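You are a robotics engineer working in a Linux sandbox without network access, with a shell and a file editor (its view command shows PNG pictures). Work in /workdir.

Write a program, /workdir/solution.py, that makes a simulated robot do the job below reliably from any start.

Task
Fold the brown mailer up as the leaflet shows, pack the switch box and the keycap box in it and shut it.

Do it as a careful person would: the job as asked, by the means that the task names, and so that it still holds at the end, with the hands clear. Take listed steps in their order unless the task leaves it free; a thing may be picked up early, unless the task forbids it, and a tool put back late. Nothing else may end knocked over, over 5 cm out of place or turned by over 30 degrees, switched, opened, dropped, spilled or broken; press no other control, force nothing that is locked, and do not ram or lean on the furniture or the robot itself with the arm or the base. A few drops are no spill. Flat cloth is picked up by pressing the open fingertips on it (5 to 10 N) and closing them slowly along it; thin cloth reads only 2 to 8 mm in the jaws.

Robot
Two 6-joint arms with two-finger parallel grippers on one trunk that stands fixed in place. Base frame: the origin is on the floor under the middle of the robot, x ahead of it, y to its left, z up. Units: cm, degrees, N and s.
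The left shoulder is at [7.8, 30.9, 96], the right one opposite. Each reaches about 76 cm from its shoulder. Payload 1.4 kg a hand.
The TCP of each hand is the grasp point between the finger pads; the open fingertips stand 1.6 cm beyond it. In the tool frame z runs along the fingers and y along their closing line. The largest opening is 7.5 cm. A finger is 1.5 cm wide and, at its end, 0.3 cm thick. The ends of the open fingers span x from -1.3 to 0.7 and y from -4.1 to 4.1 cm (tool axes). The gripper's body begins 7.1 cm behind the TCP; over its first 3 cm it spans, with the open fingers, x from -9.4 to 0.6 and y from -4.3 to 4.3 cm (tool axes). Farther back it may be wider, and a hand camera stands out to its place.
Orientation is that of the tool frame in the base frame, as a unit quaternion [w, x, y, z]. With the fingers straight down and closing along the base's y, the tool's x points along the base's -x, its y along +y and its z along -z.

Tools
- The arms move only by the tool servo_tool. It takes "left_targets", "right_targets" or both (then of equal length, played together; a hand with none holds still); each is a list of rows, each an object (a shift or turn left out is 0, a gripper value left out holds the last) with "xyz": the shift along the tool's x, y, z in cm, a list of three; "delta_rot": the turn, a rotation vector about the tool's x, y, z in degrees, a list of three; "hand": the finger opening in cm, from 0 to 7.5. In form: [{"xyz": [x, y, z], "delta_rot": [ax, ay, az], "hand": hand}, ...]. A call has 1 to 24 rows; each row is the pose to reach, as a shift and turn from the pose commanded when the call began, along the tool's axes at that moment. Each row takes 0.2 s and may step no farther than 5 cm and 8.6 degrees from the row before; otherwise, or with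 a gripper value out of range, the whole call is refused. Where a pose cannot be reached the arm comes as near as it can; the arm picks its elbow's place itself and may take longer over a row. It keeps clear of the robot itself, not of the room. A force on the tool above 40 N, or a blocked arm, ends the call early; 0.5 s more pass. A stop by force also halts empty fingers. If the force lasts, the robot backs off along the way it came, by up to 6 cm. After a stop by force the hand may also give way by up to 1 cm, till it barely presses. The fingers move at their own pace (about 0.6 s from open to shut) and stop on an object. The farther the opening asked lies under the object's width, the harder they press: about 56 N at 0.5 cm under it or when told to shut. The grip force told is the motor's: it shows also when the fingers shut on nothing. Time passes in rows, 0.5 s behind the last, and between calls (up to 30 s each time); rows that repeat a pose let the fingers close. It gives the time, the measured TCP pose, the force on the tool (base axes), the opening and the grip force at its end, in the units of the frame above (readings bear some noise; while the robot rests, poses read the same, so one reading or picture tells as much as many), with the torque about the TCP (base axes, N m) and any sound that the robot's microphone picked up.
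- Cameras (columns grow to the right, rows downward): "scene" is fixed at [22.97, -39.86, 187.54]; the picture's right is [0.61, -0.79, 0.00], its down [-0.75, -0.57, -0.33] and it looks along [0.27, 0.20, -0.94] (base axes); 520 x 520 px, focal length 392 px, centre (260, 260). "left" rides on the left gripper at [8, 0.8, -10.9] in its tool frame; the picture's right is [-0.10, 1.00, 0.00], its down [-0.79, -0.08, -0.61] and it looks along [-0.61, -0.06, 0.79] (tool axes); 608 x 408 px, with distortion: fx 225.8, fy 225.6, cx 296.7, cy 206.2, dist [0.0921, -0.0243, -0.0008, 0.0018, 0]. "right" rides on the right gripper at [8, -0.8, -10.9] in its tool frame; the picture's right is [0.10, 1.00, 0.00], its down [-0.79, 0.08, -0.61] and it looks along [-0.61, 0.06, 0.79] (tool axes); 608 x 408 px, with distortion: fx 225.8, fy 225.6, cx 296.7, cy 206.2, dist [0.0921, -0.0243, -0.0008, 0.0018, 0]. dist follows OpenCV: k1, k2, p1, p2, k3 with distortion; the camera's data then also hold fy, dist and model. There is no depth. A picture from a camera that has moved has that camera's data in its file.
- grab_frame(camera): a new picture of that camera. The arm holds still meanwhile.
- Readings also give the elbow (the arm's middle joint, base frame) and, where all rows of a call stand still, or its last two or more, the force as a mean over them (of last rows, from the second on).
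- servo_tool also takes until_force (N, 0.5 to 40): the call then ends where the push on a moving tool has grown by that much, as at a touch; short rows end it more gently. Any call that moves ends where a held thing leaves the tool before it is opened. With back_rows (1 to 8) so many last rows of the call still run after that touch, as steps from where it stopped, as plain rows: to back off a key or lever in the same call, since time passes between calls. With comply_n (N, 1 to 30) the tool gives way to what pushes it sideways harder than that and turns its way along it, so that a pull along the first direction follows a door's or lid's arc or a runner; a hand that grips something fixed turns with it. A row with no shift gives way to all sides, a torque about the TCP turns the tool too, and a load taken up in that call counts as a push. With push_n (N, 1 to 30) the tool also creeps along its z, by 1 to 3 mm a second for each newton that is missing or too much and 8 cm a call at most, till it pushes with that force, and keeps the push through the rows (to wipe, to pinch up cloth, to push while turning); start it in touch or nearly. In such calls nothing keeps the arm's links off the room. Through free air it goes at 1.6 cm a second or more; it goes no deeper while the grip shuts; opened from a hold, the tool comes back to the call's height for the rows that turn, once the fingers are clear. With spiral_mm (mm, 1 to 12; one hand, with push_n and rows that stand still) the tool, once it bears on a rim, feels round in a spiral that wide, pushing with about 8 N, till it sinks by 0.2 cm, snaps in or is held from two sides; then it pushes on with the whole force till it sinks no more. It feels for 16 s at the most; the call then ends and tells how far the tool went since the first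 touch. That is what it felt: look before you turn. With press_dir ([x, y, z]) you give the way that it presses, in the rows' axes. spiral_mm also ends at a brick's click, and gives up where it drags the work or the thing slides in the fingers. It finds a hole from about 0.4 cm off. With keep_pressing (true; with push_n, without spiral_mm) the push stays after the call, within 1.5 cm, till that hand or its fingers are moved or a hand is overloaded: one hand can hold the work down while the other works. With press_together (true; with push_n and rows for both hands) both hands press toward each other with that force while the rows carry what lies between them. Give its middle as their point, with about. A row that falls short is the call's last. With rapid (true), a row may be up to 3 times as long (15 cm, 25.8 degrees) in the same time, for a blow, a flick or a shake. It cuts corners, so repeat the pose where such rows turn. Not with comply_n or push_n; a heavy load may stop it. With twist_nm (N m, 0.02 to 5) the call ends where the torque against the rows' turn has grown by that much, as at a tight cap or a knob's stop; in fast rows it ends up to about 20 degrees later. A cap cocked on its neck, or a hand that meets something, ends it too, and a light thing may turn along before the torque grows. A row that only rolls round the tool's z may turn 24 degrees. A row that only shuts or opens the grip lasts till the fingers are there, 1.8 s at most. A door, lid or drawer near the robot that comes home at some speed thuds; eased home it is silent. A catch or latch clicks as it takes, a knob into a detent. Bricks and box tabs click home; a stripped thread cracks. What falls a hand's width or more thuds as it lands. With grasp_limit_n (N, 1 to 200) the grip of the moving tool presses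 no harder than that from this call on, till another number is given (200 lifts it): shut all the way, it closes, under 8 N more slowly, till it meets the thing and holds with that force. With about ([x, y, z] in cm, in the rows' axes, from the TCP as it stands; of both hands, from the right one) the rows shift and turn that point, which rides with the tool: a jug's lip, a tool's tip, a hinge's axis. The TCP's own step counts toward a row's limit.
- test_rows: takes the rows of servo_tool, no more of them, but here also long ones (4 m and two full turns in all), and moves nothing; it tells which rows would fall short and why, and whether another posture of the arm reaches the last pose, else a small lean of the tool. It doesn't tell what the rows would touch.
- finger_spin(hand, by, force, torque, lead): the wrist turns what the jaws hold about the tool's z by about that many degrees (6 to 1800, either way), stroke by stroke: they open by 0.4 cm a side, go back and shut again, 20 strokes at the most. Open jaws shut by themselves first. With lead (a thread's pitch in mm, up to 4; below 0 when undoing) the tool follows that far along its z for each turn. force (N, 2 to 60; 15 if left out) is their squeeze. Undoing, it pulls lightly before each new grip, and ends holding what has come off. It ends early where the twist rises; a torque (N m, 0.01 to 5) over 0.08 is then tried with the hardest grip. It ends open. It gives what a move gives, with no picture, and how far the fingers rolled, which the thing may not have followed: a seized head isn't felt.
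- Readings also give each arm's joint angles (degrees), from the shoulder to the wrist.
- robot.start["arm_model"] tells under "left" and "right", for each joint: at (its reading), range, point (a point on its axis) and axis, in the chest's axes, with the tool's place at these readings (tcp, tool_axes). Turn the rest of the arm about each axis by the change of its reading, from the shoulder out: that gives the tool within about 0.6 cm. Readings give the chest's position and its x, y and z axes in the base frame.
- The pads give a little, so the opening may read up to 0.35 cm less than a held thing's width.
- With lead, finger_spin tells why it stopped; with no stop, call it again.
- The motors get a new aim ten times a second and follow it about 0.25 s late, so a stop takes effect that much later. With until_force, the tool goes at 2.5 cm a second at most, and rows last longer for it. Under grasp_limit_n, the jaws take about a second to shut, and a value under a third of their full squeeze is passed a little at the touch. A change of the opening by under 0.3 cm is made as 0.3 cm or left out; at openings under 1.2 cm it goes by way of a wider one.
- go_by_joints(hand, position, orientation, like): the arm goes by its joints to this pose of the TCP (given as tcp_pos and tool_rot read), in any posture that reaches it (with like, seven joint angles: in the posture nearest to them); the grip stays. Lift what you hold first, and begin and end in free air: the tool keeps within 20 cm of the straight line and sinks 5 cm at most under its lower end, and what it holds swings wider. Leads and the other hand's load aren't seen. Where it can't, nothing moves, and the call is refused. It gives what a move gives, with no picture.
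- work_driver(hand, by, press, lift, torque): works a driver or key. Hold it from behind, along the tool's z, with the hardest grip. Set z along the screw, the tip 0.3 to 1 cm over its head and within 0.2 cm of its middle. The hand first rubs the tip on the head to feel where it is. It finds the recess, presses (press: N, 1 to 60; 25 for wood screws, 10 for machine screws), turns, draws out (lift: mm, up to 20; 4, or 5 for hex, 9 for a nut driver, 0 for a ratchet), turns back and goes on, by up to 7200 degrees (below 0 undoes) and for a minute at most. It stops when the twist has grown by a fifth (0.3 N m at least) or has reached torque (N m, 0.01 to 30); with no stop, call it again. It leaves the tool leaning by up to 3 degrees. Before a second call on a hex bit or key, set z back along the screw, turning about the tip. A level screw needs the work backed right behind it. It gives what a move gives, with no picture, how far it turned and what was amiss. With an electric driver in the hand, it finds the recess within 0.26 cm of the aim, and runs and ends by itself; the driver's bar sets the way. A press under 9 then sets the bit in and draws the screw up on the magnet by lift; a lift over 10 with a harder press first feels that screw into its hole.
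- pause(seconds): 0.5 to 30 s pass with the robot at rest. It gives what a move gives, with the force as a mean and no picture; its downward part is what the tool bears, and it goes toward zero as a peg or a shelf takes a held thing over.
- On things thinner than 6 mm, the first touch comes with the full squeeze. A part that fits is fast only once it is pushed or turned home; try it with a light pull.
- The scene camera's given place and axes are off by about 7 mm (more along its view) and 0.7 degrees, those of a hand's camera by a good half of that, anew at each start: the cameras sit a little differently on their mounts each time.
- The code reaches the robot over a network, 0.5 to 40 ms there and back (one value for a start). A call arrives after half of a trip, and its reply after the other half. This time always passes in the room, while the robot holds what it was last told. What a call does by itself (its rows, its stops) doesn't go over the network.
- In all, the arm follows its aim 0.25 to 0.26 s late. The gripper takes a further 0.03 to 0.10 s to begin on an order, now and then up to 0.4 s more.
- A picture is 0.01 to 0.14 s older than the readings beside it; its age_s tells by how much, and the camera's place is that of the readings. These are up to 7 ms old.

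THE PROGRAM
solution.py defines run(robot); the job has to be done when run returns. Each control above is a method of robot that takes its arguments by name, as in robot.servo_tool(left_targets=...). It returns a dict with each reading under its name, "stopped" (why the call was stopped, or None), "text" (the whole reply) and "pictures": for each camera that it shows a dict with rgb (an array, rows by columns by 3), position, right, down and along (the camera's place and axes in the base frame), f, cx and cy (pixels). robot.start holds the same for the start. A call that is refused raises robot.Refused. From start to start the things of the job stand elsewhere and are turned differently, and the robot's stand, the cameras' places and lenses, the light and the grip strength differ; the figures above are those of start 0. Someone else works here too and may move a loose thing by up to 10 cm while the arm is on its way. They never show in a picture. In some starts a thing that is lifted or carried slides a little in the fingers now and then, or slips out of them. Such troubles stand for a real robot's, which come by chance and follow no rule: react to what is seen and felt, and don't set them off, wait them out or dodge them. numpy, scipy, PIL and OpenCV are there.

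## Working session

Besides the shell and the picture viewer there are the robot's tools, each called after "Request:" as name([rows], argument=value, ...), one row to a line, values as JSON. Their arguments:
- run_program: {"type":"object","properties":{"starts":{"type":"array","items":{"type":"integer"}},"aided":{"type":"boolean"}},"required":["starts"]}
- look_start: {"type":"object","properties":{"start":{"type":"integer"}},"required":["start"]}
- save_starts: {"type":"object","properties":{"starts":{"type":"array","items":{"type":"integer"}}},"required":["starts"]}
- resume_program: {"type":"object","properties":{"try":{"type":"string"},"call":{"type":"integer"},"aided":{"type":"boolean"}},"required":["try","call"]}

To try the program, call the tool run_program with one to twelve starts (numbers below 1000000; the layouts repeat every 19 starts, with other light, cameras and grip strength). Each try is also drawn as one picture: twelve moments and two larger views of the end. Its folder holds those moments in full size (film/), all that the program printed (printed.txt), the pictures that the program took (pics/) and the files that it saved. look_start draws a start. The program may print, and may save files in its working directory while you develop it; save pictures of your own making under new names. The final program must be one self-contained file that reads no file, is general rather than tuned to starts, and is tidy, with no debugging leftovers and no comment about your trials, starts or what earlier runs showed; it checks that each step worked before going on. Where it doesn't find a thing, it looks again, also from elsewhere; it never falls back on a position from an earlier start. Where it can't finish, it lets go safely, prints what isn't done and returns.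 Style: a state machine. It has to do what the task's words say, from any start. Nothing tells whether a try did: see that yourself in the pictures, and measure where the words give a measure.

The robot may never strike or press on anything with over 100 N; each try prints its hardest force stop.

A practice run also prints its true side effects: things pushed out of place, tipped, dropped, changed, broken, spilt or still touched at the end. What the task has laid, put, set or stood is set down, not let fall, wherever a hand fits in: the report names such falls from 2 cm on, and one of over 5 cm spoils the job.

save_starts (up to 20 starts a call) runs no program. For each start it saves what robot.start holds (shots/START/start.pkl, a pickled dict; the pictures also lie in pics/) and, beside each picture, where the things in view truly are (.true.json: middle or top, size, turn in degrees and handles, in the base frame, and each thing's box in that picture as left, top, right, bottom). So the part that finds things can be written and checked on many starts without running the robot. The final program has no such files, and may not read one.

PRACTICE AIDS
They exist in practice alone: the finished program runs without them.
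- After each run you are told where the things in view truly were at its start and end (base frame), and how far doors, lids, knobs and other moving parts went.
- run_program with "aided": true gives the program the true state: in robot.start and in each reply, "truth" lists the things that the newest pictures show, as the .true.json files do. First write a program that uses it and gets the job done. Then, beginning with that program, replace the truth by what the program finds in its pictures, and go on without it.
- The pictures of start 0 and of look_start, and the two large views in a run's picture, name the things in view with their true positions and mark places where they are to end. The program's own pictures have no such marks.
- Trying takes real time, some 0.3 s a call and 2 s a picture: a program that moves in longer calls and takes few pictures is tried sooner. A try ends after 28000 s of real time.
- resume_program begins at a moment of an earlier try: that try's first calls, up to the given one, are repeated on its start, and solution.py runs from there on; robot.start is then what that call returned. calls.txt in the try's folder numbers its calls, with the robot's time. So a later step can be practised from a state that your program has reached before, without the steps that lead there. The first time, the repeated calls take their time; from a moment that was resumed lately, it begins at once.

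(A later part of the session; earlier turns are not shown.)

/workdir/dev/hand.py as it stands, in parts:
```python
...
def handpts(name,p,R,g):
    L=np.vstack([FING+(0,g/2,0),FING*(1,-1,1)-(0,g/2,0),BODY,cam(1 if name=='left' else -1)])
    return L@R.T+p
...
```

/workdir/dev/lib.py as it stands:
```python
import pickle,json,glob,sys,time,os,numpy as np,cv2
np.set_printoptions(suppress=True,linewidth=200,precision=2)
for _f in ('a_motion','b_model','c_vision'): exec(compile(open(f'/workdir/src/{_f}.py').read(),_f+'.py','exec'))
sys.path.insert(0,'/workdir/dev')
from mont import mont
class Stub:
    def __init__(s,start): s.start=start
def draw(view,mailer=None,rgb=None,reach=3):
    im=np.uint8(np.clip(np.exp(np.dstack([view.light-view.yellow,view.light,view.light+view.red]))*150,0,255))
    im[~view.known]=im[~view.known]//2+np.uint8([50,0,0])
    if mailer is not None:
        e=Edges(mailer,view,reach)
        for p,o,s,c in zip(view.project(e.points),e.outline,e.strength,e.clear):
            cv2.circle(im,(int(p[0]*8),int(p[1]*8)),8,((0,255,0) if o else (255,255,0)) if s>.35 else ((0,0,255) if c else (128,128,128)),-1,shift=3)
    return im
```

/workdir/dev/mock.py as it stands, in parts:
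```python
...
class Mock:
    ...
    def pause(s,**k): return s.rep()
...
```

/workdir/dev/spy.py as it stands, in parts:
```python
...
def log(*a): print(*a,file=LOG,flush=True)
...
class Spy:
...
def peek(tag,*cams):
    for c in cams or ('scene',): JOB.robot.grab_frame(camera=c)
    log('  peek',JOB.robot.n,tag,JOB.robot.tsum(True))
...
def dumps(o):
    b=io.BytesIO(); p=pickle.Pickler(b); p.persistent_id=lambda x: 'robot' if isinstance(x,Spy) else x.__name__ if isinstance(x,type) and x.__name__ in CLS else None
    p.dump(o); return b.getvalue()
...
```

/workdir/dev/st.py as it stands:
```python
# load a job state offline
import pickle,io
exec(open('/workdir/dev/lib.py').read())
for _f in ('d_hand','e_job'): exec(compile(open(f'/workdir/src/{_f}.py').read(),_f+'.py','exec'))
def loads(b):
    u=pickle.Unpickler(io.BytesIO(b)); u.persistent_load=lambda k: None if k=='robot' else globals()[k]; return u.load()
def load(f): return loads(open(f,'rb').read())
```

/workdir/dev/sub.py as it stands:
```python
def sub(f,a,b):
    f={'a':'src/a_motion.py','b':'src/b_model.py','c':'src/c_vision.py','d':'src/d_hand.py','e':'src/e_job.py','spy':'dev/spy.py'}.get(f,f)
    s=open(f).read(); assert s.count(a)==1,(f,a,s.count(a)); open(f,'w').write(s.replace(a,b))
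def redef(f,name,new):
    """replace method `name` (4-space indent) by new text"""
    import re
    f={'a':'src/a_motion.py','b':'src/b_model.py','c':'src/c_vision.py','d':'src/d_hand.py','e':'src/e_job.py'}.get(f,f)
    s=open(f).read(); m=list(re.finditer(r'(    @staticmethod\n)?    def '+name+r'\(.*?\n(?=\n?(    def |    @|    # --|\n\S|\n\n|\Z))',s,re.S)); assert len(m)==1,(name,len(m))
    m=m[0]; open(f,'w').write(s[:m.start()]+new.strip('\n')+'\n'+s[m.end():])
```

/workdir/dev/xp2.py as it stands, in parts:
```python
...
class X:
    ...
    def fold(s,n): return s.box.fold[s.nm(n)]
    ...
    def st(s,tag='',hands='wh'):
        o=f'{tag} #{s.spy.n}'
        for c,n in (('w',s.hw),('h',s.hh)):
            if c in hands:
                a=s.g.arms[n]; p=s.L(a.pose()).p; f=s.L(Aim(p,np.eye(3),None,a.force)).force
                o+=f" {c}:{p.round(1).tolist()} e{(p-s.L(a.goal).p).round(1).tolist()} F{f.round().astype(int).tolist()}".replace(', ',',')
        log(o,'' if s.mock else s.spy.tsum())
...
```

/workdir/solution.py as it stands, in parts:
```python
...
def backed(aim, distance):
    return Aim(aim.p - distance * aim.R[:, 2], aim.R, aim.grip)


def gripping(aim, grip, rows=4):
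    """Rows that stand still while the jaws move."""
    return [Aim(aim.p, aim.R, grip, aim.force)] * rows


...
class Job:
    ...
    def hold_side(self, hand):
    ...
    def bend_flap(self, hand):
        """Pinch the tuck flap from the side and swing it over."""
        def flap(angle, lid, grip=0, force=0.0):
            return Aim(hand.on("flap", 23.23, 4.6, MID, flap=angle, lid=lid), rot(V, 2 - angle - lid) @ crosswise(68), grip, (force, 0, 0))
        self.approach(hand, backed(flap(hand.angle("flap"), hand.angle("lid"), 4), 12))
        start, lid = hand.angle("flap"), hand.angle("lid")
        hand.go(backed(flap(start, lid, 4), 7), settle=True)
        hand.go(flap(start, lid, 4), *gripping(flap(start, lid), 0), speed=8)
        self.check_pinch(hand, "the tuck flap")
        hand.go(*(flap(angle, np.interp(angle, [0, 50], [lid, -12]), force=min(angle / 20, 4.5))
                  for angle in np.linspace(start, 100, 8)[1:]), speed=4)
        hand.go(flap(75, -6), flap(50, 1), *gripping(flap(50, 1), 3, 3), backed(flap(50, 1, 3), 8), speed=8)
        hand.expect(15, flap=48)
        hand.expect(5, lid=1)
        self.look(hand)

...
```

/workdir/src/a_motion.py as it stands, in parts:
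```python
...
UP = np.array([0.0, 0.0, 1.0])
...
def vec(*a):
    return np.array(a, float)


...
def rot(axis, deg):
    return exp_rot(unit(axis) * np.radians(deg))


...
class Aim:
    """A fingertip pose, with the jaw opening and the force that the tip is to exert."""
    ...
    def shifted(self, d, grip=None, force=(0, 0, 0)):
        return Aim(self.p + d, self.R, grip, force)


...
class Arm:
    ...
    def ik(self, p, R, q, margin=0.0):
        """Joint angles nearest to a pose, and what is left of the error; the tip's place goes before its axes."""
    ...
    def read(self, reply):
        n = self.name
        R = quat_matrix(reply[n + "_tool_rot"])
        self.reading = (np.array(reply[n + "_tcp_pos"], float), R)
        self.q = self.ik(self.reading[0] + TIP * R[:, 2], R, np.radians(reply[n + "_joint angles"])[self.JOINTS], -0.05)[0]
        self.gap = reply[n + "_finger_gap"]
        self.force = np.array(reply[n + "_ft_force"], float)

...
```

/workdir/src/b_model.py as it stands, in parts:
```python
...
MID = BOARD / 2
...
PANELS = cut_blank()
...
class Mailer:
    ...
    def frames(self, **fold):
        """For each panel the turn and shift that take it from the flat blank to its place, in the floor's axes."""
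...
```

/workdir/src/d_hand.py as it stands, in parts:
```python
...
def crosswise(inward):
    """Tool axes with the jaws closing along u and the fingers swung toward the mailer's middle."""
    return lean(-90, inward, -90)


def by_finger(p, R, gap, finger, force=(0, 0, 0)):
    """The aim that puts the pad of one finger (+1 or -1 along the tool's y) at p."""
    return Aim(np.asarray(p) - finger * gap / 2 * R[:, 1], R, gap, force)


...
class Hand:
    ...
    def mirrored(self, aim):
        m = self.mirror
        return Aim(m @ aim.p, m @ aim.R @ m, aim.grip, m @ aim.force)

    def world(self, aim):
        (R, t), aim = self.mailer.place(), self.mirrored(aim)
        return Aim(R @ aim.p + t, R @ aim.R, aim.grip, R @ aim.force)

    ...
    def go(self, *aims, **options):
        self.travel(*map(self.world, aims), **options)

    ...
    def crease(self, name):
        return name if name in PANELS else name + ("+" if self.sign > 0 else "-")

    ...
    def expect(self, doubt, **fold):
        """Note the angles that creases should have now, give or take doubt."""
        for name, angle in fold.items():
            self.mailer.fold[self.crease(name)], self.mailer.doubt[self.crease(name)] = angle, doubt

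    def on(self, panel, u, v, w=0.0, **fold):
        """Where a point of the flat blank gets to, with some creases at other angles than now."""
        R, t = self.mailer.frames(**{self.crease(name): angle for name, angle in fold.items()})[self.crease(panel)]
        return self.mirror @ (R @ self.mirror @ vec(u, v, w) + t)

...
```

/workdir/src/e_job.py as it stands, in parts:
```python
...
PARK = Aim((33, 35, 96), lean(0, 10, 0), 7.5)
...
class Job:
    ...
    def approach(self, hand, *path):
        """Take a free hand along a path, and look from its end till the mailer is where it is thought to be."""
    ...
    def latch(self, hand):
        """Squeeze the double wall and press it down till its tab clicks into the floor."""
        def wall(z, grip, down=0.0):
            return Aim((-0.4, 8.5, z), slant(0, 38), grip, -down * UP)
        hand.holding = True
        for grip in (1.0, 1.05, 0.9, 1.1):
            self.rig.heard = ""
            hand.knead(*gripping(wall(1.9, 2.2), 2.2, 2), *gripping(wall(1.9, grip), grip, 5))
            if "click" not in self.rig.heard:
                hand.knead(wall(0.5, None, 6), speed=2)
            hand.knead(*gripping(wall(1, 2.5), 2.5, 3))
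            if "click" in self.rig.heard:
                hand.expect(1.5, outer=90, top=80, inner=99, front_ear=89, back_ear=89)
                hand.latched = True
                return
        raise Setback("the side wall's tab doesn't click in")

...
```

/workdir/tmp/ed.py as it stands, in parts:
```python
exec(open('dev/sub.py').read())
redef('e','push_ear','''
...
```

```bash
cd /workdir && grep -l "L65 T112" runs/*/*.txt | head; for f in $(grep -l "L65 T112" runs/*/*.txt | tail -2); do echo $f; tail -22 $f | cut -c1-220; done
```

```text
runs/053_start18/log.txt
runs/053_start18/log.txt
above #385 w:[7.3,1.5,20.4] e[0.3,0.0,0.1] F[6,-1,2] M47.2,-1.2,0.1 -6 B=89 be+=89 be-=89 T=49 F=90 fe+=89 fe-=89 i+=97 i-=101 o+=90 o-=90 t+=82 t-=78 w+=94 w-=92
L4 T60 #388 w:[5.3,1.6,18.8] e[-0.0,0.1,0.3] F[-1,0,0] M47.2,-1.2,0.1 -6 T=58 L=4
L12 T67 #391 w:[3.7,1.4,16.9] e[-0.0,-0.1,-0.3] F[4,0,3] M47.1,-1.2,0.1 -6 B=91 T=68 L=14
L22 T70 #394 w:[2.0,1.6,15.6] e[0.0,0.1,0.1] F[-9,0,0] M46.6,-1.2,0.2 -4 t1 L=20
L32 T72 #397 w:[-0.1,1.4,13.6] e[-0.5,-0.1,0.1] F[6,-2,5] M46.6,-1.2,0.1 -4 T=73 L=30
UNREACH 398 left 4 [ 24.  70.  28.  84.  41. -64.]
L37 T82 g6.93 #401 w:[-0.5,1.3,10.8] e[-0.0,-0.2,-0.4] F[8,-2,3] M47.0,-1.3,0.1 -5 T=92 L=36
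L40 T92 g6.9 #405 w:[-0.3,1.4,10.5] e[0.1,-0.1,0.1] F[-11,2,2] M47.6,-1.1,0.1 -6 L=38
L42 T102 g6.63 #409 w:[-0.2,1.5,10.7] e[0.1,-0.0,0.8] F[7,-2,3] M48.0,-1.0,0.1 -6 T=88
L45 T113 g6.07 #413 w:[-0.1,1.5,9.9] e[0.1,-0.0,0.5] F[1,0,4] M48.0,-1.1,0.1 -6 T=102 L=43
L55 T113 g5.02 #417 w:[-0.6,1.5,8.7] e[0.6,-0.0,-0.1] F[4,-2,1] M48.4,-1.1,0.1 -6 T=110 L=56
L65 T112 g4.06 #421 w:[-2.0,1.6,8.0] e[0.2,0.1,0.1] F[5,-1,-1] M48.2,-0.9,0.1 -7 T=113 L=64
SAVED r call 421 M48.2,-0.9,0.1 -7 B=91 be+=89 be-=89 T=113 F=90 fe+=89 fe-=90 i+=97 i-=101 L=64 o+=90 o-=90 t+=82 t-=78 w+=94 w-=92
L71 #425 w:[-3.7,1.8,7.0] e[-0.3,0.3,-0.5] F[-2,1,2] M47.5,-0.7,0.1 -6 T=101 L=74
L79 #429 w:[-5.9,2.0,5.9] e[-1.1,0.5,-1.1] F[0,0,0] M46.4,-0.3,0.1 -6 T=88 L=91
L90 #433 w:[-5.0,1.7,6.1] e[-0.1,0.2,-0.2] F[-1,0,2] M46.8,-0.6,0.1 -6
off #435 w:[-4.9,1.7,14.4] e[0.1,0.2,0.2] F[0,-1,-2] M46.7,-0.4,0.1 -6
later #438 w:[-4.9,1.7,14.4] e[0.1,0.2,0.2] F[0,-1,-2] M46.7,-0.4,0.1 -6 B=91 be+=89 be-=89 T=88 F=89 fe+=89 fe-=90 i+=97 i-=101 L=92 o+=90 o-=90 t+=82 t-=78 w+=93 w-=92
```

```bash
cd /workdir && cat > tmp/c4.py <<'E'
exec(open('/workdir/dev/st.py').read())
J,_,_=load('/workdir/runs/071_start14/st438.st')
def q(hand,aim):
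    a=hand.world(aim); arm=hand.arm
    q0=arm.ik(hand.mirrored(PARK).p,hand.mirrored(PARK).R,arm.q)[0]
    q,e=arm.ik(a.p,a.R,q0,np.radians(5)); q,e=arm.ik(a.p,a.R,q,np.radians(5)); return np.degrees(q).round().astype(int).tolist(),round(e,1)
if __name__=='__main__':
  for yaw in (0,20,35):
    for hand in (J.left,):
      J.mailer.pose=vec(47,0,hand.sign*yaw)
      for inw in (25,42,58):
        print('yaw',yaw,'in',inw,'top',q(hand,Aim((4,3,21),crosswise(inw))),'sq',q(hand,Aim((4,3,13),crosswise(inw))), 'cage',[q(hand,Aim((-1,1.5,9),rot(V,-p)@crosswise(inw))) for p in (-10,15,30)])
E
python3 tmp/c4.py
```

```text
yaw 0 in 25 top ([28, 58, 22, 83, 69, -57], np.float64(0.6)) sq ([27, 56, 43, 68, 68, -60], np.float64(0.0)) cage [([30, 57, 52, 66, 64, -57], np.float64(0.0)), ([35, 35, 94, 25, 78, -55], np.float64(0.0)), ([39, 28, 111, 3, 87, -57], np.float64(0.0))]
yaw 0 in 42 top ([22, 47, 47, 68, 52, -61], np.float64(0.0)) sq ([22, 47, 66, 49, 52, -61], np.float64(0.0)) cage [([25, 47, 74, 46, 49, -57], np.float64(0.0)), ([29, 31, 106, 9, 60, -58], np.float64(0.0)), ([32, 26, 121, -13, 68, -61], np.float64(0.0))]
yaw 0 in 58 top ([17, 39, 68, 48, 36, -60], np.float64(0.0)) sq ([17, 43, 80, 32, 36, -60], np.float64(0.0)) cage [([20, 44, 89, 26, 34, -53], np.float64(0.0)), ([23, 32, 114, -8, 43, -57], np.float64(0.0)), ([25, 30, 125, -28, 49, -61], np.float64(0.0))]
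yaw 20 in 25 top ([28, 46, 44, 71, 74, -39], np.float64(0.0)) sq ([28, 45, 65, 51, 74, -39], np.float64(0.0)) cage [([31, 48, 69, 49, 67, -34], np.float64(0.0)), ([39, 35, 94, 22, 89, -34], np.float64(0.0)), ([44, 31, 105, 7, 103, -37], np.float64(0.0))]
yaw 20 in 42 top ([23, 30, 76, 42, 61, -38], np.float64(0.0)) sq ([23, 34, 89, 25, 61, -38], np.float64(0.0)) cage [([27, 37, 94, 21, 56, -31], np.float64(0.0)), ([34, 28, 113, -3, 76, -36], np.float64(0.0)), ([39, 26, 122, -18, 89, -42], np.float64(0.0))]
yaw 20 in 58 top ([19, 22, 97, 15, 49, -33], np.float64(0.0)) sq ([19, 30, 107, -1, 49, -33], np.float64(0.0)) cage [([23, 33, 112, -10, 47, -23], np.float64(0.0)), ([29, 28, 126, -29, 63, -35], np.float64(0.0)), ([33, 28, 133, -42, 73, -43], np.float64(0.0))]
yaw 35 in 25 top ([29, 38, 58, 61, 79, -24], np.float64(0.0)) sq ([29, 39, 75, 43, 79, -24], np.float64(0.0)) cage [([32, 43, 77, 39, 72, -18], np.float64(0.0)), ([41, 36, 91, 25, 97, -19], np.float64(0.0)), ([47, 36, 97, 15, 113, -22], np.float64(0.0))]
yaw 35 in 42 top ([26, 22, 89, 31, 71, -23], np.float64(0.0)) sq ([26, 27, 101, 14, 71, -23], np.float64(0.0)) cage [([29, 32, 103, 8, 66, -14], np.float64(0.0)), ([39, 28, 114, -5, 90, -22], np.float64(0.0)), ([44, 28, 119, -15, 104, -29], np.float64(0.0))]
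yaw 35 in 58 top ([23, 14, 110, 2, 63, -19], np.float64(0.0)) sq ([23, 23, 119, -15, 63, -19], np.float64(0.0)) cage [([27, 29, 122, -25, 62, -8], np.float64(0.0)), ([35, 27, 129, -35, 81, -23], np.float64(0.0)), ([40, 29, 133, -44, 92, -33], np.float64(0.0))]
```

```bash
cd /workdir && cat > tmp/xp.py <<'E'
def XP(J):
    hand=J.right
    def astride(below, grip, force=0.0, behind=0.7):
        return by_finger(hand.on("lid", 20.93-below, 3, MID - behind, lid=0), rot(V, 1) @ crosswise(58), grip, 1, (0, 0, -force))
    J.approach(hand, astride(-6, 3.9).shifted(vec(0,6,0),3.9))
    hand.go(astride(-5,3.9),settle=True); peek('above')
    for below,force in ((-2,1),(0,2),(1.5,2),(2.5,1.5)):
        hand.go(astride(below,3.9,force),speed=4); peek(f'b{below}')
    for dwell in (0,15,30,30):
        hand.go(*(astride(2.8, grip, behind=0.3) for grip in (3, 2, 1, 0, 0, 0, 0))); peek('sq')
        if dwell: J.robot.pause(seconds=dwell)
        hand.go(*(astride(2.8, grip, behind=0.6) for grip in (1.5, 3, 4.5, 6, 7, 7))); peek(f'open{dwell}')
    hand.go(astride(-5,7)); J.robot.pause(seconds=30); peek('later','scene','right')
    open(f'st{J.robot.n:03d}.st','wb').write(dumps((J,J.robot.n,J.robot.T)))
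E
dev/mk 1 "" runs/071_start14/st438.st tmp/xp.py
```

```text
(no output)
```

Request:
resume_program(try="071_start14", call=438, aided=true)

```text
start 14: the program ran to its end; ended at 826 s after 39 calls; force stops 0; side effects: none; picture: runs/073_start14/film.png
truly, at the start (base frame, cm): brown mailer middle [36.1, 0.4, 74.1], turned -77.0 degrees; switch box middle [42.2, 24.4, 74.8], turned -14.0 degrees; brown mailer inside top [36.5, 0.5, 74.3], turned -77.0 degrees; keycap box middle [35.9, -25.5, 74.8], turned -23.0 degrees; brown mailer right front ear middle [30.9, -11.9, 74.1], turned to -0.0 degrees (shut 90.0, open 0.0); brown mailer left inner wall middle [31.9, 18.0, 74.1], turned to -0.0 degrees (shut 90.0, open 0.0); brown mailer left wall top middle [32.6, 15.0, 74.1], turned to -0.0 degrees (shut 90.0, open 0.0); brown mailer left outer wall middle [33.4, 11.8, 74.1], turned to -0.0 degrees (shut 90.0, open 0.0); brown mailer right outer wall middle [38.8, -11.0, 74.1], turned to -0.0 degrees (shut 90.0, open 0.0); brown mailer left back ear middle [41.3, 12.7, 74.1], turned to 0.0 degrees (shut 90.0, open 0.0); brown mailer right wall top middle [39.6, -14.2, 74.1], turned to -0.0 degrees (shut 90.0, open 0.0); brown mailer right inner wall middle [40.3, -17.2, 74.1], turned to -0.0 degrees (shut 90.0, open 0.0); brown mailer front wall middle [28.3, -1.5, 74.1], turned to 0.0 degrees (shut 90.0, open 0.0); brown mailer left front ear middle [25.9, 9.0, 74.1], turned to -0.0 degrees (shut 90.0, open 0.0); brown mailer left lid wing middle [49.3, 13.7, 74.1], turned to 0.0 degrees (shut 90.0, open 0.0); brown mailer right back ear middle [46.3, -8.2, 74.1], turned to 0.0 degrees (shut 90.0, open 0.0)
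truly, at the end (base frame, cm): brown mailer middle [42.2, 0.7, 74.1], turned -110.0 degrees; switch box middle [42.5, 0.8, 75.1], turned -111.0 degrees; brown mailer inside top [42.6, 0.5, 74.3], turned -110.0 degrees; keycap box middle [42.5, 0.2, 76.8], turned 70.0 degrees; brown mailer tuck flap middle [44.6, -0.2, 91.5], turned to 47.8 degrees (shut 90.0, open 0.0); brown mailer left wall top middle [45.2, 8.6, 80.0], turned to 76.7 degrees (shut 90.0, open 0.0); brown mailer left front ear middle [42.5, 9.7, 76.9], turned to 89.5 degrees (shut 90.0, open 0.0); brown mailer front wall middle [37.4, 2.5, 77.0], turned to 89.7 degrees (shut 90.0, open 0.0); brown mailer left lid wing middle [47.4, 6.9, 84.9], turned to 90.7 degrees (shut 90.0, open 0.0); brown mailer left inner wall middle [45.1, 8.3, 77.3], turned to 102.4 degrees (shut 90.0, open 0.0); brown mailer lid middle [46.7, -1.0, 84.9], turned to 1.6 degrees (shut 90.0, open 0.0); brown mailer left outer wall middle [45.3, 9.0, 77.1], turned to 89.7 degrees (shut 90.0, open 0.0); brown mailer right lid wing middle [42.1, -7.4, 84.9], turned to 91.4 degrees (shut 90.0, open 0.0); brown mailer back wall middle [47.0, -1.1, 77.1], turned to 91.2 degrees (shut 90.0, open 0.0); brown mailer right wall top middle [39.3, -7.3, 80.0], turned to 79.1 degrees (shut 90.0, open 0.0); brown mailer right inner wall middle [39.4, -7.0, 77.3], turned to 100.1 degrees (shut 90.0, open 0.0)
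truly, parts that move: brown mailer right front ear turns from 90 (shut) to 0 (open) degrees: -0 at the start, -0 to -0 on the way, -0 at the end; brown mailer left inner wall turns from 90 (shut) to 0 (open) degrees: -0 at the start, -0 to 102.4 on the way, 102.4 at the end; brown mailer left wall top turns from 90 (shut) to 0 (open) degrees: -0 at the start, -0 to 76.7 on the way, 76.7 at the end; brown mailer left outer wall turns from 90 (shut) to 0 (open) degrees: -0 at the start, -0 to 89.7 on the way, 89.7 at the end; brown mailer right outer wall turns from 90 (shut) to 0 (open) degrees: -0 at the start, -0 to 89.6 on the way, 89.6 at the end; brown mailer left back ear turns from 90 (shut) to 0 (open) degrees: 0 at the start, 0 to 0 on the way, 0 at the end; brown mailer right wall top turns from 90 (shut) to 0 (open) degrees: -0 at the start, -0 to 79.1 on the way, 79.1 at the end; brown mailer right inner wall turns from 90 (shut) to 0 (open) degrees: -0 at the start, -0 to 100.1 on the way, 100.1 at the end
```

```bash
cd /workdir && dev/lg 1 'look|FAIL|END|call'; cut -c1-150 runs/073_start14/trace.txt | grep -v -E "turn:|carry:|go_b"; grep peek runs/073_start14/log.txt | grep -o -E "peek [0-9]+ \S+|T=\S+" | tr '\n' ' '
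```

```text
#### runs/073_start14
  look 441 r q0.89 d0.0,0.3,-0.2
END 477 M42.2,0.7,-20 B=91 T=48 F=90 fe+=90 i+=102 i-=100 o+=90 w+=91 w-=91 swi 42.5,0.8,75.1 key 42.5,0.2,76.8|
439 approach:877   r(4.8,9.0,21.8) e(-0.0,0.0,-0.1) g3.91 M47.3,0.1,-1 B=89 T=48 F=90 fe+=90 i+=102 i-=100 o+=90 t+=77 t-=79 w+=91 w-=92
441 look:859 grab  M47.3,0.1,-1
442    r(4.8,2.8,20.9) e(0.1,-0.2,-0.0) g3.91 M47.3,0.1,-1
443    r(4.6,3.2,20.8) e(-0.1,0.2,-0.1) g3.91 M47.3,0.1,-1
444    r(5.0,2.8,21.5) e(0.2,-0.2,0.6) g3.91 M47.3,0.1,-1
445    r(4.6,3.2,20.8) e(-0.1,0.2,-0.1) g3.91 M47.3,0.1,-1
446  grab  M47.3,0.1,-1
447    r(4.8,3.2,17.8) e(0.2,0.2,-0.2) g3.89 M47.3,0.1,-1 T=58 L=4
448  grab  M47.3,0.1,-1
449    r(5.1,2.9,16.4) e(0.5,-0.1,0.4) g3.89 M47.1,0.0,-1 T=49 L=10
450  grab  M47.1,0.0,-1
451    r(5.1,2.9,16.3) e(0.6,-0.1,1.8) g3.91 M47.1,0.0,-1
452  grab  M47.1,0.0,-1
453    r(5.2,2.2,16.2) e(0.7,-0.8,2.8) g3.91 M47.1,0.2,-1
454  grab  M47.1,0.2,-1
455    r(5.9,2.8,13.4) e(-0.1,-0.2,0.3) g0.00 M46.7,0.2,-2 L=2
456  grab  M46.7,0.2,-2
457    r(2.9,2.9,13.3) e(0.2,-0.1,0.2) g7.01 M42.5,0.7,-19
458  grab  M42.5,0.7,-19
459    r(6.0,3.1,13.1) e(0.0,0.1,-0.0) g0.00 M42.5,0.7,-19
460  grab  M42.5,0.7,-19
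461  paus  M42.5,0.7,-19
462    r(3.0,3.0,13.2) e(0.2,0.0,0.0) g7.01 M42.5,0.7,-19
463  grab  M42.5,0.7,-19
464    r(6.0,3.2,13.1) e(0.1,0.2,-0.0) g0.00 M42.5,0.7,-19
465  grab  M42.5,0.7,-19
466  paus  M42.5,0.7,-19
467    r(2.9,3.0,13.3) e(0.1,-0.0,0.2) g7.01 M42.4,0.7,-20
468  grab  M42.4,0.7,-20
469    r(6.1,3.1,13.1) e(0.1,0.1,0.0) g0.00 M42.4,0.7,-20
470  grab  M42.4,0.7,-20
471  paus  M42.4,0.7,-20
472    r(2.9,2.9,13.2) e(0.1,-0.1,0.1) g6.98 M42.4,0.7,-20
473  grab  M42.4,0.7,-20
474    r(3.3,3.1,21.0) e(0.1,0.1,0.1) g7.01 M42.2,0.7,-20
475  paus  M42.2,0.7,-20
476  grab  M42.2,0.7,-20
477  grab  M42.2,0.7,-20
peek 446 above T=48 peek 448 b-2 T=58 peek 450 b0 T=49 peek 452 b1.5 T=49 peek 454 b2.5 T=49 peek 456 sq T=48 peek 458 open0 T=48 peek 460 sq T=48 peek 463 open15 T=48 peek 465 sq T=48 peek 468 open30 T=48 peek 470 sq T=48 peek 473 open30 T=48 peek 477 later T=48 
```

```bash
cd /workdir && python3 - <<'E'
exec(open('dev/sub.py').read())
sub('d','''            self.mailer.fold[self.crease(name)], self.mailer.doubt[self.crease(name)] = angle, doubt
''','''            self.mailer.fold[self.crease(name)], self.mailer.doubt[self.crease(name)] = angle, doubt
            if not doubt:
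                del self.mailer.doubt[self.crease(name)]
''')
sub('e','''hand.expect(1.5, outer=90, top=80, inner=99, front_ear=89, back_ear=89)''','''hand.expect(0, outer=90, top=80, inner=99, front_ear=89.5, back_ear=89.5, front=89.5, back=89.5)''')
E
cat > tmp/fix.py <<'E'
def FIX(J):
    for h in J.hands: h.expect(0, outer=90, top=80, inner=99, front_ear=89.5, back_ear=89.5, front=89.5, back=89.5)
    J.left.expect(3,lid=0)
def SAVE(J): open(f'st{J.robot.n:03d}.st','wb').write(dumps((J,J.robot.n,J.robot.T))); log('saved',J.robot.n)
E
cat tmp/fix.py - > tmp/xp.py <<'E'
def XP(J):
    FIX(J); hand=J.right; R=rot(V, 1) @ crosswise(58)
    def sweep(angle, force=0.0, lid=4):
        front = hand.on("flap", 24.83, 3, -MID, lid=lid, flap=angle)
        return by_finger(front, R, 6 - front[0], -1, (0, 0, -force))
    def astride(grip, behind):
        return by_finger(hand.on("lid", 18.1, 3, MID - behind, lid=0), R, grip, 1)
    a=sweep(45,lid=0); a=a.shifted(1.5*UP,a.grip)
    J.approach(hand, a.shifted(vec(0,6,1),a.grip))
    hand.go(a,settle=True); peek('above')
    for angle,force in ((55,1),(70,2),(90,2),(110,2),(130,1.5)):
        hand.go(sweep(angle,force),speed=4); peek(f'b{angle}')
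    for dwell in (0,15,30,30):
        hand.go(*(astride(grip, 0.3) for grip in (3, 2, 1, 0, 0, 0, 0))); peek('sq')
        if hand.arm.gap<.2: return
        if dwell: J.robot.pause(seconds=dwell)
        hand.go(*(astride(grip, 0.6) for grip in (1.5, 3, 4.5, 6, 7, 7))); peek(f'open{dwell}')
        if dwell<30 or 1: hand.go(astride(7,.6).shifted(4*UP,7),sweep(90),sweep(110,2),sweep(130,1.5),speed=5) if J.robot.rig_n(dwell) else None
    J.robot.pause(seconds=30); hand.go(astride(7,.6).shifted(8*UP,7)); peek('later','scene','right')
    SAVE(J)
_c=[0]
def rn(s,d): _c[0]+=1; return _c[0]<4
Spy.rig_n=rn
E
dev/mk 1 "" runs/071_start14/st438.st tmp/xp.py
cat > dev/tr <<'E'
#!/bin/bash
# tr [regex to drop] : compact trace of the last run
cd /workdir; R=$(ls -d runs/* | tail -1); cut -c1-150 $R/trace.txt | grep -v -E "go_b|grab +M[-0-9.,]+$|${1:-xxxx}"
E
chmod +x dev/tr
```

```text
(no output)
```

Request:
resume_program(try="071_start14", call=438, aided=true)

```text
start 14: the program ran to its end; ended at 703 s after 17 calls; force stops 0; side effects: none; picture: runs/074_start14/film.png
truly, at the start (base frame, cm): brown mailer middle [36.1, 0.4, 74.1], turned -77.0 degrees; switch box middle [42.2, 24.4, 74.8], turned -14.0 degrees; brown mailer inside top [36.5, 0.5, 74.3], turned -77.0 degrees; keycap box middle [35.9, -25.5, 74.8], turned -23.0 degrees; brown mailer right front ear middle [30.9, -11.9, 74.1], turned to -0.0 degrees (shut 90.0, open 0.0); brown mailer left inner wall middle [31.9, 18.0, 74.1], turned to -0.0 degrees (shut 90.0, open 0.0); brown mailer left wall top middle [32.6, 15.0, 74.1], turned to -0.0 degrees (shut 90.0, open 0.0); brown mailer left outer wall middle [33.4, 11.8, 74.1], turned to -0.0 degrees (shut 90.0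, open 0.0); brown mailer right outer wall middle [38.8, -11.0, 74.1], turned to -0.0 degrees (shut 90.0, open 0.0); brown mailer left back ear middle [41.3, 12.7, 74.1], turned to 0.0 degrees (shut 90.0, open 0.0); brown mailer right wall top middle [39.6, -14.2, 74.1], turned to -0.0 degrees (shut 90.0, open 0.0); brown mailer right inner wall middle [40.3, -17.2, 74.1], turned to -0.0 degrees (shut 90.0, open 0.0); brown mailer front wall middle [28.3, -1.5, 74.1], turned to 0.0 degrees (shut 90.0, open 0.0); brown mailer left front ear middle [25.9, 9.0, 74.1], turned to -0.0 degrees (shut 90.0, open 0.0); brown mailer left lid wing middle [49.3, 13.7, 74.1], turned to 0.0 degrees (shut 90.0, open 0.0); brown mailer right back ear middle [46.3, -8.2, 74.1], turned to 0.0 degrees (shut 90.0, open 0.0)
truly, at the end (base frame, cm): brown mailer middle [45.3, 0.1, 74.1], turned -97.0 degrees; switch box middle [45.9, 0.2, 75.1], turned -97.0 degrees; brown mailer inside top [45.7, 0.1, 74.3], turned -97.0 degrees; keycap box middle [46.1, -0.3, 76.8], turned 84.0 degrees; brown mailer lid middle [49.6, -0.4, 84.9], turned to 6.6 degrees (shut 90.0, open 0.0); brown mailer tuck flap middle [46.8, 0.0, 91.3], turned to 47.9 degrees (shut 90.0, open 0.0); brown mailer right lid wing middle [46.6, -7.7, 84.6], turned to 91.5 degrees (shut 90.0, open 0.0); brown mailer left front ear middle [43.4, 8.9, 76.9], turned to 89.5 degrees (shut 90.0, open 0.0); brown mailer left wall top middle [46.3, 8.6, 80.0], turned to 76.7 degrees (shut 90.0, open 0.0); brown mailer back wall middle [50.4, -0.5, 77.1], turned to 91.3 degrees (shut 90.0, open 0.0); brown mailer left lid wing middle [48.4, 7.5, 84.6], turned to 90.8 degrees (shut 90.0, open 0.0); brown mailer front wall middle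 [40.2, 0.8, 77.0], turned to 89.7 degrees (shut 90.0, open 0.0); brown mailer right wall top middle [44.3, -8.3, 80.0], turned to 79.1 degrees (shut 90.0, open 0.0); brown mailer left inner wall middle [46.3, 8.2, 77.3], turned to 102.4 degrees (shut 90.0, open 0.0); brown mailer left outer wall middle [46.3, 8.9, 77.1], turned to 89.7 degrees (shut 90.0, open 0.0); brown mailer right inner wall middle [44.4, -7.9, 77.3], turned to 100.1 degrees (shut 90.0, open 0.0)
truly, parts that move: brown mailer right front ear turns from 90 (shut) to 0 (open) degrees: -0 at the start, -0 to -0 on the way, -0 at the end; brown mailer left inner wall turns from 90 (shut) to 0 (open) degrees: -0 at the start, -0 to 102.4 on the way, 102.4 at the end; brown mailer left wall top turns from 90 (shut) to 0 (open) degrees: -0 at the start, -0 to 76.7 on the way, 76.7 at the end; brown mailer left outer wall turns from 90 (shut) to 0 (open) degrees: -0 at the start, -0 to 89.7 on the way, 89.7 at the end; brown mailer right outer wall turns from 90 (shut) to 0 (open) degrees: -0 at the start, -0 to 89.6 on the way, 89.6 at the end; brown mailer left back ear turns from 90 (shut) to 0 (open) degrees: 0 at the start, 0 to 0 on the way, 0 at the end; brown mailer right wall top turns from 90 (shut) to 0 (open) degrees: -0 at the start, -0 to 79.1 on the way, 79.1 at the end; brown mailer right inner wall turns from 90 (shut) to 0 (open) degrees: -0 at the start, -0 to 100.1 on the way, 100.1 at the end
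```

```bash
cd /workdir && dev/lg 1 'look|FAIL|END|call|saved'; dev/tr
```

```text
#### runs/074_start14
  look 441 r q0.84 d-0.1,0.2,0.7
END 455 M45.3,0.1,-7 B=91 T=48 F=90 fe+=90 i+=102 i-=100 L=7 o+=90 w+=91 w-=92 swi 45.9,0.2,75.1 key 46.1,-0.3,76.8|
439 approach:879   r(4.4,9.1,21.3) e(-0.0,0.1,-0.1) g3.31 M47.3,0.1,-1 T=48 F=90 fe+=90 i+=102 i-=100 o+=90 o-=90 t+=77 t-=79 w+=91 w-=92
442    r(4.4,3.0,20.3) e(0.0,0.0,-0.1) g3.31 M47.3,0.1,-1 B=89
444    r(3.8,2.9,18.4) e(0.1,-0.1,0.2) g4.61 M47.3,0.1,-1 T=57 L=5
446    r(3.7,3.1,17.4) e(0.2,0.1,0.2) g5.09 M47.3,0.1,-1 T=59 L=10
448    r(3.9,3.0,16.6) e(0.6,-0.0,0.7) g5.40 M47.3,0.1,-1 T=62 L=14
450    r(4.0,2.7,15.9) e(0.6,-0.3,1.3) g5.09 M47.1,0.1,-1 T=49 L=20
452    r(4.0,3.0,13.5) e(0.2,-0.0,0.1) g4.37 M45.3,0.1,-7 L=13
454    r(5.5,2.9,13.2) e(-0.1,-0.1,0.1) g0.00 M45.3,0.1,-7 L=7
```

```bash
cd /workdir && python3 - <<'E'
exec(open('dev/sub.py').read())
sub('e','''                  for angle in np.linspace(start, 100, 8)[1:]), speed=4)
        hand.go(flap(75, -6), flap(50, 1), *gripping(flap(50, 1), 3, 3), backed(flap(50, 1, 3), 8), speed=8)
        hand.expect(15, flap=48)
''','''                  for angle in np.linspace(start, 110, 8)[1:]), speed=4)
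        self.robot.pause(seconds=16)
        hand.go(flap(85, -6), flap(64, 1), *gripping(flap(64, 1), 3, 3), backed(flap(64, 1, 3), 8), speed=8)
        hand.expect(10, flap=62)
''')
E
cat tmp/fix.py - > tmp/xp.py <<'E'
PEEK=1
def XP(J):
    FIX(J); hand=J.right; R=rot(V, 1) @ crosswise(58)
    J.hold_side(J.left); J.bend_flap(hand); SAVE(J)
    def sweep(angle, lid, force=0.0):
        front = hand.on("flap", 25.2, 3, -MID, lid=lid, flap=angle)
        return by_finger(front+.5*UP, R, min(6 - front[0],7), -1, (0, 0, -force))
    def astride(grip, behind):
        return by_finger(hand.on("lid", 18.1, 3, MID - behind, lid=0), R, grip, 1)
    a=sweep(hand.angle('flap'),hand.angle('lid')); a=a.shifted(1.5*UP,a.grip)
    J.approach(hand, a.shifted(vec(0,6,1),a.grip))
    hand.go(a,settle=True)
    for angle,lid,force in ((68,8,1),(80,11,2),(95,8,2),(112,2,2),(132,0,1.5)):
        hand.go(sweep(angle,lid,force),speed=4); peek(f'b{angle}')
    for k,dwell in enumerate((0,15,30,30)):
        hand.go(*(astride(grip, 0.3) for grip in (3, 2, 1, 0, 0, 0, 0))); peek('sq')
        if hand.arm.gap<.2: return
        if dwell: J.robot.pause(seconds=dwell)
        hand.go(*(astride(grip, 0.6) for grip in (1.5, 3, 4.5, 6, 7, 7))); peek(f'open{dwell}')
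        if k<3: hand.go(astride(7,.6).shifted(4*UP,7),sweep(90,0),sweep(112,0,2),sweep(132,0,1.5),speed=5)
    hand.go(astride(7,.6).shifted(8*UP,7)); J.robot.pause(seconds=30); peek('later','scene','right')
    SAVE(J)
E
dev/mk 1 "" runs/071_start14/st438.st tmp/xp.py; sed -i 's/^CHEAT=/PEEK=1;CHEAT=/' solution.py
```

```text
(no output)
```

Request:
resume_program(try="071_start14", call=438, aided=true)

```text
start 14: the program ran to its end; ended at 872 s after 64 calls; force stops 0; side effects: mailer left side is still touched; mailer left inner is still touched; picture: runs/075_start14/film.png
truly, at the start (base frame, cm): brown mailer middle [36.1, 0.4, 74.1], turned -77.0 degrees; switch box middle [42.2, 24.4, 74.8], turned -14.0 degrees; brown mailer inside top [36.5, 0.5, 74.3], turned -77.0 degrees; keycap box middle [35.9, -25.5, 74.8], turned -23.0 degrees; brown mailer right front ear middle [30.9, -11.9, 74.1], turned to -0.0 degrees (shut 90.0, open 0.0); brown mailer left inner wall middle [31.9, 18.0, 74.1], turned to -0.0 degrees (shut 90.0, open 0.0); brown mailer left wall top middle [32.6, 15.0, 74.1], turned to -0.0 degrees (shut 90.0, open 0.0); brown mailer left outer wall middle [33.4, 11.8, 74.1], turned to -0.0 degrees (shut 90.0, open 0.0); brown mailer right outer wall middle [38.8, -11.0, 74.1], turned to -0.0 degrees (shut 90.0, open 0.0); brown mailer left back ear middle [41.3, 12.7, 74.1], turned to 0.0 degrees (shut 90.0, open 0.0); brown mailer right wall top middle [39.6, -14.2, 74.1], turned to -0.0 degrees (shut 90.0, open 0.0); brown mailer right inner wall middle [40.3, -17.2, 74.1], turned to -0.0 degrees (shut 90.0, open 0.0); brown mailer front wall middle [28.3, -1.5, 74.1], turned to 0.0 degrees (shut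 90.0, open 0.0); brown mailer left front ear middle [25.9, 9.0, 74.1], turned to -0.0 degrees (shut 90.0, open 0.0); brown mailer left lid wing middle [49.3, 13.7, 74.1], turned to 0.0 degrees (shut 90.0, open 0.0); brown mailer right back ear middle [46.3, -8.2, 74.1], turned to 0.0 degrees (shut 90.0, open 0.0)
truly, at the end (base frame, cm): brown mailer middle [47.8, -0.1, 74.1], turned -90.0 degrees; switch box middle [47.8, 0.1, 75.1], turned -92.0 degrees; brown mailer inside top [48.2, -0.1, 74.3], turned -90.0 degrees; keycap box middle [48.1, -0.4, 76.8], turned 89.0 degrees; brown mailer left front ear middle [44.9, 8.4, 76.9], turned to 89.5 degrees (shut 90.0, open 0.0); brown mailer left wall top middle [47.8, 8.4, 80.0], turned to 74.3 degrees (shut 90.0, open 0.0); brown mailer left inner wall middle [47.8, 8.1, 77.3], turned to 105.9 degrees (shut 90.0, open 0.0); brown mailer left outer wall middle [47.8, 8.7, 77.1], turned to 89.8 degrees (shut 90.0, open 0.0); brown mailer tuck flap middle [52.5, -0.1, 92.4], turned to 18.3 degrees (shut 90.0, open 0.0); brown mailer left lid wing middle [51.0, 7.6, 85.0], turned to 90.7 degrees (shut 90.0, open 0.0); brown mailer front wall middle [42.6, -0.1, 77.0], turned to 89.8 degrees (shut 90.0, open 0.0); brown mailer right lid wing middle [50.9, -7.9, 85.0], turned to 89.1 degrees (shut 90.0, open 0.0); brown mailer lid middle [53.1, -0.1, 84.9], turned to -1.3 degrees (shut 90.0, open 0.0); brown mailer back wall middle [53.0, -0.1, 77.1], turned to 89.9 degrees (shut 90.0, open 0.0); brown mailer right wall top middle [47.7, -8.6, 80.0], turned to 79.0 degrees (shut 90.0, open 0.0); brown mailer right inner wall middle [47.7, -8.2, 77.3], turned to 100.2 degrees (shut 90.0, open 0.0)
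truly, parts that move: brown mailer right front ear turns from 90 (shut) to 0 (open) degrees: -0 at the start, -0 to -0 on the way, -0 at the end; brown mailer left inner wall turns from 90 (shut) to 0 (open) degrees: -0 at the start, -0 to 105.9 on the way, 105.9 at the end; brown mailer left wall top turns from 90 (shut) to 0 (open) degrees: -0 at the start, -0 to 76.8 on the way, 74.3 at the end; brown mailer left outer wall turns from 90 (shut) to 0 (open) degrees: -0 at the start, -0 to 90.3 on the way, 89.8 at the end; brown mailer right outer wall turns from 90 (shut) to 0 (open) degrees: -0 at the start, -0 to 89.6 on the way, 89.6 at the end; brown mailer left back ear turns from 90 (shut) to 0 (open) degrees: 0 at the start, 0 to 0 on the way, 0 at the end; brown mailer right wall top turns from 90 (shut) to 0 (open) degrees: -0 at the start, -0 to 79.1 on the way, 79 at the end; brown mailer right inner wall turns from 90 (shut) to 0 (open) degrees: -0 at the start, -0 to 100.2 on the way, 100.2 at the end
```

```bash
cd /workdir && dev/lg 1 'look|FAIL|END|call|saved'; dev/tr
```

```text
#### runs/075_start14
  look 441 l q0.96 d-0.3,-0.0,0.4| look 448 r q0.87 d0.0,-0.3,0.6| look 456 r q0.94 d0.0,-0.5,0.3 i+99/104|saved 456| look 459 r q0.77 d-0.1,0.3,0.3 i+99/104|saved 502
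END 502 M47.8,-0.1,0 B=90 T=18 F=90 fe+=90 i+=106 i-=100 o+=90 w+=91 w-=89 swi 47.8,0.1,75.1 key 48.1,-0.4,76.8|
439 approach:879   l(-5.9,8.5,12.2) e(0.1,0.0,0.2) g3.17 M47.3,0.1,-1 T=48 F=90 fe+=90 i+=102 i-=100 o+=90 o-=90 t+=77 t-=79 w+=91 w-=92
442 hold_side:1396   l(-3.6,8.5,7.8) e(-0.1,0.0,-0.2) g3.17 M47.3,0.1,-1 B=89
443 hold_side:1396   l(-3.2,8.5,8.2) e(0.3,-0.0,0.2) g3.17 M47.3,0.1,-1
444 hold_side:1396   l(-3.6,8.4,8.0) e(-0.1,-0.1,0.0) g3.17 M47.3,0.1,-1
445 hold_side:1398   l(-2.0,8.3,4.4) e(0.2,-0.2,0.2) g0.86 M47.3,-0.1,-1
446 approach:879   r(0.6,15.9,20.7) e(-0.1,0.1,0.0) g4.01 M47.3,-0.1,-1
449 bend_flap:1437   r(1.7,11.0,19.0) e(-0.1,-0.0,-0.2) g4.01 M47.3,-0.1,-1
450 bend_flap:1437   r(1.7,11.0,19.1) e(-0.1,-0.1,-0.0) g4.01 M47.3,-0.1,-1
451 bend_flap:1438   r(3.9,4.6,17.3) e(0.1,-0.0,-0.1) g0.22 M47.3,-0.1,-1
452 bend_flap:1440   r(5.6,4.7,16.0) e(0.5,0.1,0.6) g0.24 M47.7,-0.1,1 t1 B=87 T=100 L=-5
453 bend_flap:1442 paus  M47.9,-0.1,1 t1
454 bend_flap:1442 grab  M47.9,-0.1,1 t1
455 bend_flap:1443   r(0.4,12.1,18.3) e(-0.0,0.0,0.0) g3.00 M47.8,0.0,0 B=90 T=59 L=1
457 approach:879   r(3.6,8.9,21.2) e(-0.1,-0.1,-0.0) g4.61 M47.8,0.0,0
460    r(3.4,2.6,20.0) e(-0.3,-0.4,-0.2) g4.61 M47.7,0.0,0
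461    r(3.6,2.8,20.1) e(-0.1,-0.2,-0.1) g4.61 M47.7,0.0,0
462    r(3.8,3.1,20.2) e(0.1,0.1,-0.0) g4.61 M47.7,0.0,0
463    r(2.7,3.2,17.2) e(-0.2,0.2,-0.4) g6.22 M47.7,0.0,0
465    r(2.2,3.5,15.5) e(-0.4,0.5,-0.9) g6.91 M47.7,0.0,0
467    r(2.3,3.6,14.4) e(-0.5,0.6,-1.3) g6.31 M47.7,0.0,0
469    r(3.2,3.5,13.7) e(-0.2,0.5,-1.2) g5.11 M47.7,0.0,0
471    r(4.1,3.5,13.4) e(0.2,0.5,-0.4) g4.15 M47.7,0.0,0 T=44 L=-2
473    r(5.5,3.3,13.4) e(-0.1,0.3,0.3) g0.29 M47.7,0.0,0 T=4
475    r(2.4,3.1,13.1) e(0.0,0.1,-0.0) g6.96 M47.7,0.0,0 T=23
477    r(3.5,3.3,12.8) e(-0.4,0.3,-1.0) g4.08 M47.7,0.0,0 L=2
478    r(5.5,3.2,13.0) e(-0.1,0.2,-0.1) g0.24 M47.7,-0.1,0 T=3 L=-2
480  paus  M47.7,-0.1,0
482    r(2.3,3.0,13.2) e(-0.0,-0.0,0.1) g7.01 M47.7,-0.1,0 T=19
484    r(3.3,3.4,12.6) e(-0.7,0.4,-1.2) g4.10 M47.7,-0.1,0 L=2
485    r(5.4,3.3,12.9) e(-0.1,0.3,-0.2) g0.26 M47.7,-0.1,-1 T=4 L=-2
487  paus  M47.8,-0.1,0 t+=75
489    r(2.4,3.0,13.2) e(0.0,-0.0,0.1) g7.03 M47.8,-0.1,0 T=19 w-=89
491    r(3.5,3.3,13.1) e(-0.5,0.3,-0.7) g4.13 M47.7,-0.1,0 L=2
492    r(5.4,3.2,13.2) e(-0.2,0.2,0.1) g0.22 M47.8,-0.1,0 T=3 L=-2
494  paus  M47.8,-0.1,0
496    r(2.4,3.1,13.2) e(0.1,0.1,0.0) g7.01 M47.8,-0.1,0 T=18
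498    r(2.4,3.1,21.3) e(0.1,0.1,0.1) g7.01 M47.8,-0.1,0
499  paus  M47.8,-0.1,0
```

```bash
cd /workdir && cat > tmp/c5.py <<'E'
exec(open('/workdir/tmp/c4.py').read().split("if __name__")[0])
sys.path.insert(0,'/workdir/dev')
from hand import *
hand=J.left; m=J.mailer; m.pose=vec(47,0,0)
for h in J.hands: h.expect(0, outer=90, top=80, inner=99, front_ear=89.5, back_ear=89.5, front=89.5, back=89.5,lid=0,wing=0,flap=0)
PT={}
for n,(_,_,_,o) in PANELS.items():
    o=np.array(o,'f4'); g=np.stack(np.meshgrid(*[np.linspace(a,b,int((b-a)/.3)+2) for a,b in zip(o.min(0),o.max(0))]),-1).reshape(-1,2)
    g=g[[cv2.pointPolygonTest(o,(float(a),float(b)),True)>-.05 for a,b in g]]; PT[n]=np.c_[g,np.full(len(g),.15)]
def clear(aim,names,**fold):
    P=cKDTree(handpts('left',aim.p,aim.R,aim.grip or 0.3)); F=m.frames(**{hand.crease(k):v for k,v in fold.items()})
    return {n:round(P.query(PT[hand.crease(n)]@F[hand.crease(n)][0].T+F[hand.crease(n)][1])[0].min(),1) for n in names}
if __name__=='__main__':
  for inw in (68,80):
    for a in (0,50,100,125,140,150):
        aim=Aim(hand.on("flap", 23.43, 4.6, MID, flap=a, lid=-6), rot(V, 8 - a) @ crosswise(inw), 0)
        print(inw,a,q(hand,aim),clear(aim,('lid','wing','outer'),flap=a,lid=-6))
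  for inw,along,vend in ((65,16.6,4.5),(78,15.6,4.5),(78,15,5),(85,15.6,4.5)):
    for v,g in ((11,3.9),(8,3.9),(5,3.9),(vend,0.5),(vend,7)):
        aim=by_finger(hand.on("lid", along, v, MID - .6, lid=0), rot(V, 1) @ crosswise(inw), g, 1)
        print(inw,along,v,g,q(hand,aim),clear(aim,('flap','outer','top'),flap=84))
E
python3 tmp/c5.py | sed 's/np.float64//g'
```

```text
68 0 ([12, 51, 59, 50, 23, -59], (0.0)) {'lid': (1.9), 'wing': (3.6), 'outer': (12.5)}
68 50 ([15, 27, 117, -24, 34, -70], (0.0)) {'lid': (1.9), 'wing': (3.4), 'outer': (11.0)}
68 100 ([17, 45, 131, -83, 38, -94], (0.3)) {'lid': (1.8), 'wing': (2.8), 'outer': (4.9)}
68 125 ([15, 52, 126, -83, 32, -113], (1.5)) {'lid': (1.3), 'wing': (1.6), 'outer': (0.2)}
68 140 ([8, 69, 61, 72, 7, 113], (3.6)) {'lid': (0.9), 'wing': (0.5), 'outer': (0.0)}
68 150 ([8, 68, 65, 60, 7, 113], (3.5)) {'lid': (0.6), 'wing': (0.1), 'outer': (0.0)}
80 0 ([10, 46, 78, 16, 13, -41], (0.0)) {'lid': (1.9), 'wing': (3.1), 'outer': (9.9)}
80 50 ([12, 34, 115, -36, 20, -64], (0.0)) {'lid': (1.9), 'wing': (2.9), 'outer': (10.0)}
80 100 ([13, 49, 124, -83, 23, -92], (0.0)) {'lid': (1.8), 'wing': (2.2), 'outer': (5.3)}
80 125 ([8, 73, 54, 83, 7, 113], (2.9)) {'lid': (1.3), 'wing': (0.3), 'outer': (2.0)}
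80 140 ([8, 70, 60, 74, 7, 113], (2.4)) {'lid': (0.8), 'wing': (0.1), 'outer': (0.9)}
80 150 ([8, 68, 64, 61, 7, 113], (2.3)) {'lid': (0.4), 'wing': (0.1), 'outer': (0.8)}
65 16.6 11 3.9 ([6, 45, 82, 42, 26, -77], (0.0)) {'flap': (4.8), 'outer': (5.7), 'top': (5.7)}
65 16.6 8 3.9 ([9, 44, 84, 33, 26, -68], (0.0)) {'flap': (2.1), 'outer': (5.2), 'top': (5.1)}
65 16.6 5 3.9 ([13, 44, 85, 25, 28, -61], (0.0)) {'flap': (0.1), 'outer': (6.2), 'top': (5.8)}
65 16.6 4.5 0.5 ([13, 48, 78, 28, 28, -61], (0.0)) {'flap': (0.0), 'outer': (6.4), 'top': (6.0)}
65 16.6 4.5 7 ([14, 41, 91, 21, 28, -59], (0.0)) {'flap': (0.6), 'outer': (6.4), 'top': (6.1)}
78 15.6 11 3.9 ([3, 49, 86, 32, 12, -76], (0.0)) {'flap': (5.8), 'outer': (4.7), 'top': (4.7)}
78 15.6 8 3.9 ([7, 47, 92, 13, 14, -60], (0.0)) {'flap': (3.4), 'outer': (4.2), 'top': (4.0)}
78 15.6 5 3.9 ([10, 47, 95, -2, 16, -48], (0.0)) {'flap': (1.2), 'outer': (4.8), 'top': (4.6)}
78 15.6 4.5 0.5 ([11, 50, 89, 0, 16, -47], (0.0)) {'flap': (0.6), 'outer': (4.9), 'top': (4.6)}
78 15.6 4.5 7 ([11, 44, 101, -8, 16, -45], (0.0)) {'flap': (0.9), 'outer': (4.9), 'top': (4.7)}
78 15 11 3.9 ([3, 50, 86, 31, 12, -76], (0.0)) {'flap': (6.2), 'outer': (4.2), 'top': (4.2)}
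78 15 8 3.9 ([7, 48, 92, 12, 14, -60], (0.0)) {'flap': (3.8), 'outer': (3.6), 'top': (3.4)}
78 15 5 3.9 ([10, 48, 95, -3, 16, -48], (0.0)) {'flap': (1.5), 'outer': (4.2), 'top': (4.0)}
78 15 5 0.5 ([10, 51, 89, 1, 15, -49], (0.0)) {'flap': (1.4), 'outer': (4.2), 'top': (3.9)}
78 15 5 7 ([11, 45, 101, -7, 16, -47], (0.0)) {'flap': (1.5), 'outer': (4.2), 'top': (4.0)}
85 15.6 11 3.9 ([2, 49, 91, 18, 7, -68], (0.2)) {'flap': (6.0), 'outer': (4.7), 'top': (4.7)}
85 15.6 8 3.9 ([6, 49, 100, -16, 7, -41], (0.0)) {'flap': (3.9), 'outer': (4.2), 'top': (4.0)}
85 15.6 5 3.9 ([9, 50, 102, -33, 11, -27], (0.0)) {'flap': (1.8), 'outer': (4.4), 'top': (4.3)}
85 15.6 4.5 0.5 ([10, 53, 96, -31, 11, -26], (0.0)) {'flap': (1.3), 'outer': (4.4), 'top': (4.3)}
85 15.6 4.5 7 ([10, 48, 107, -39, 11, -25], (0.0)) {'flap': (1.4), 'outer': (4.5), 'top': (4.4)}
```

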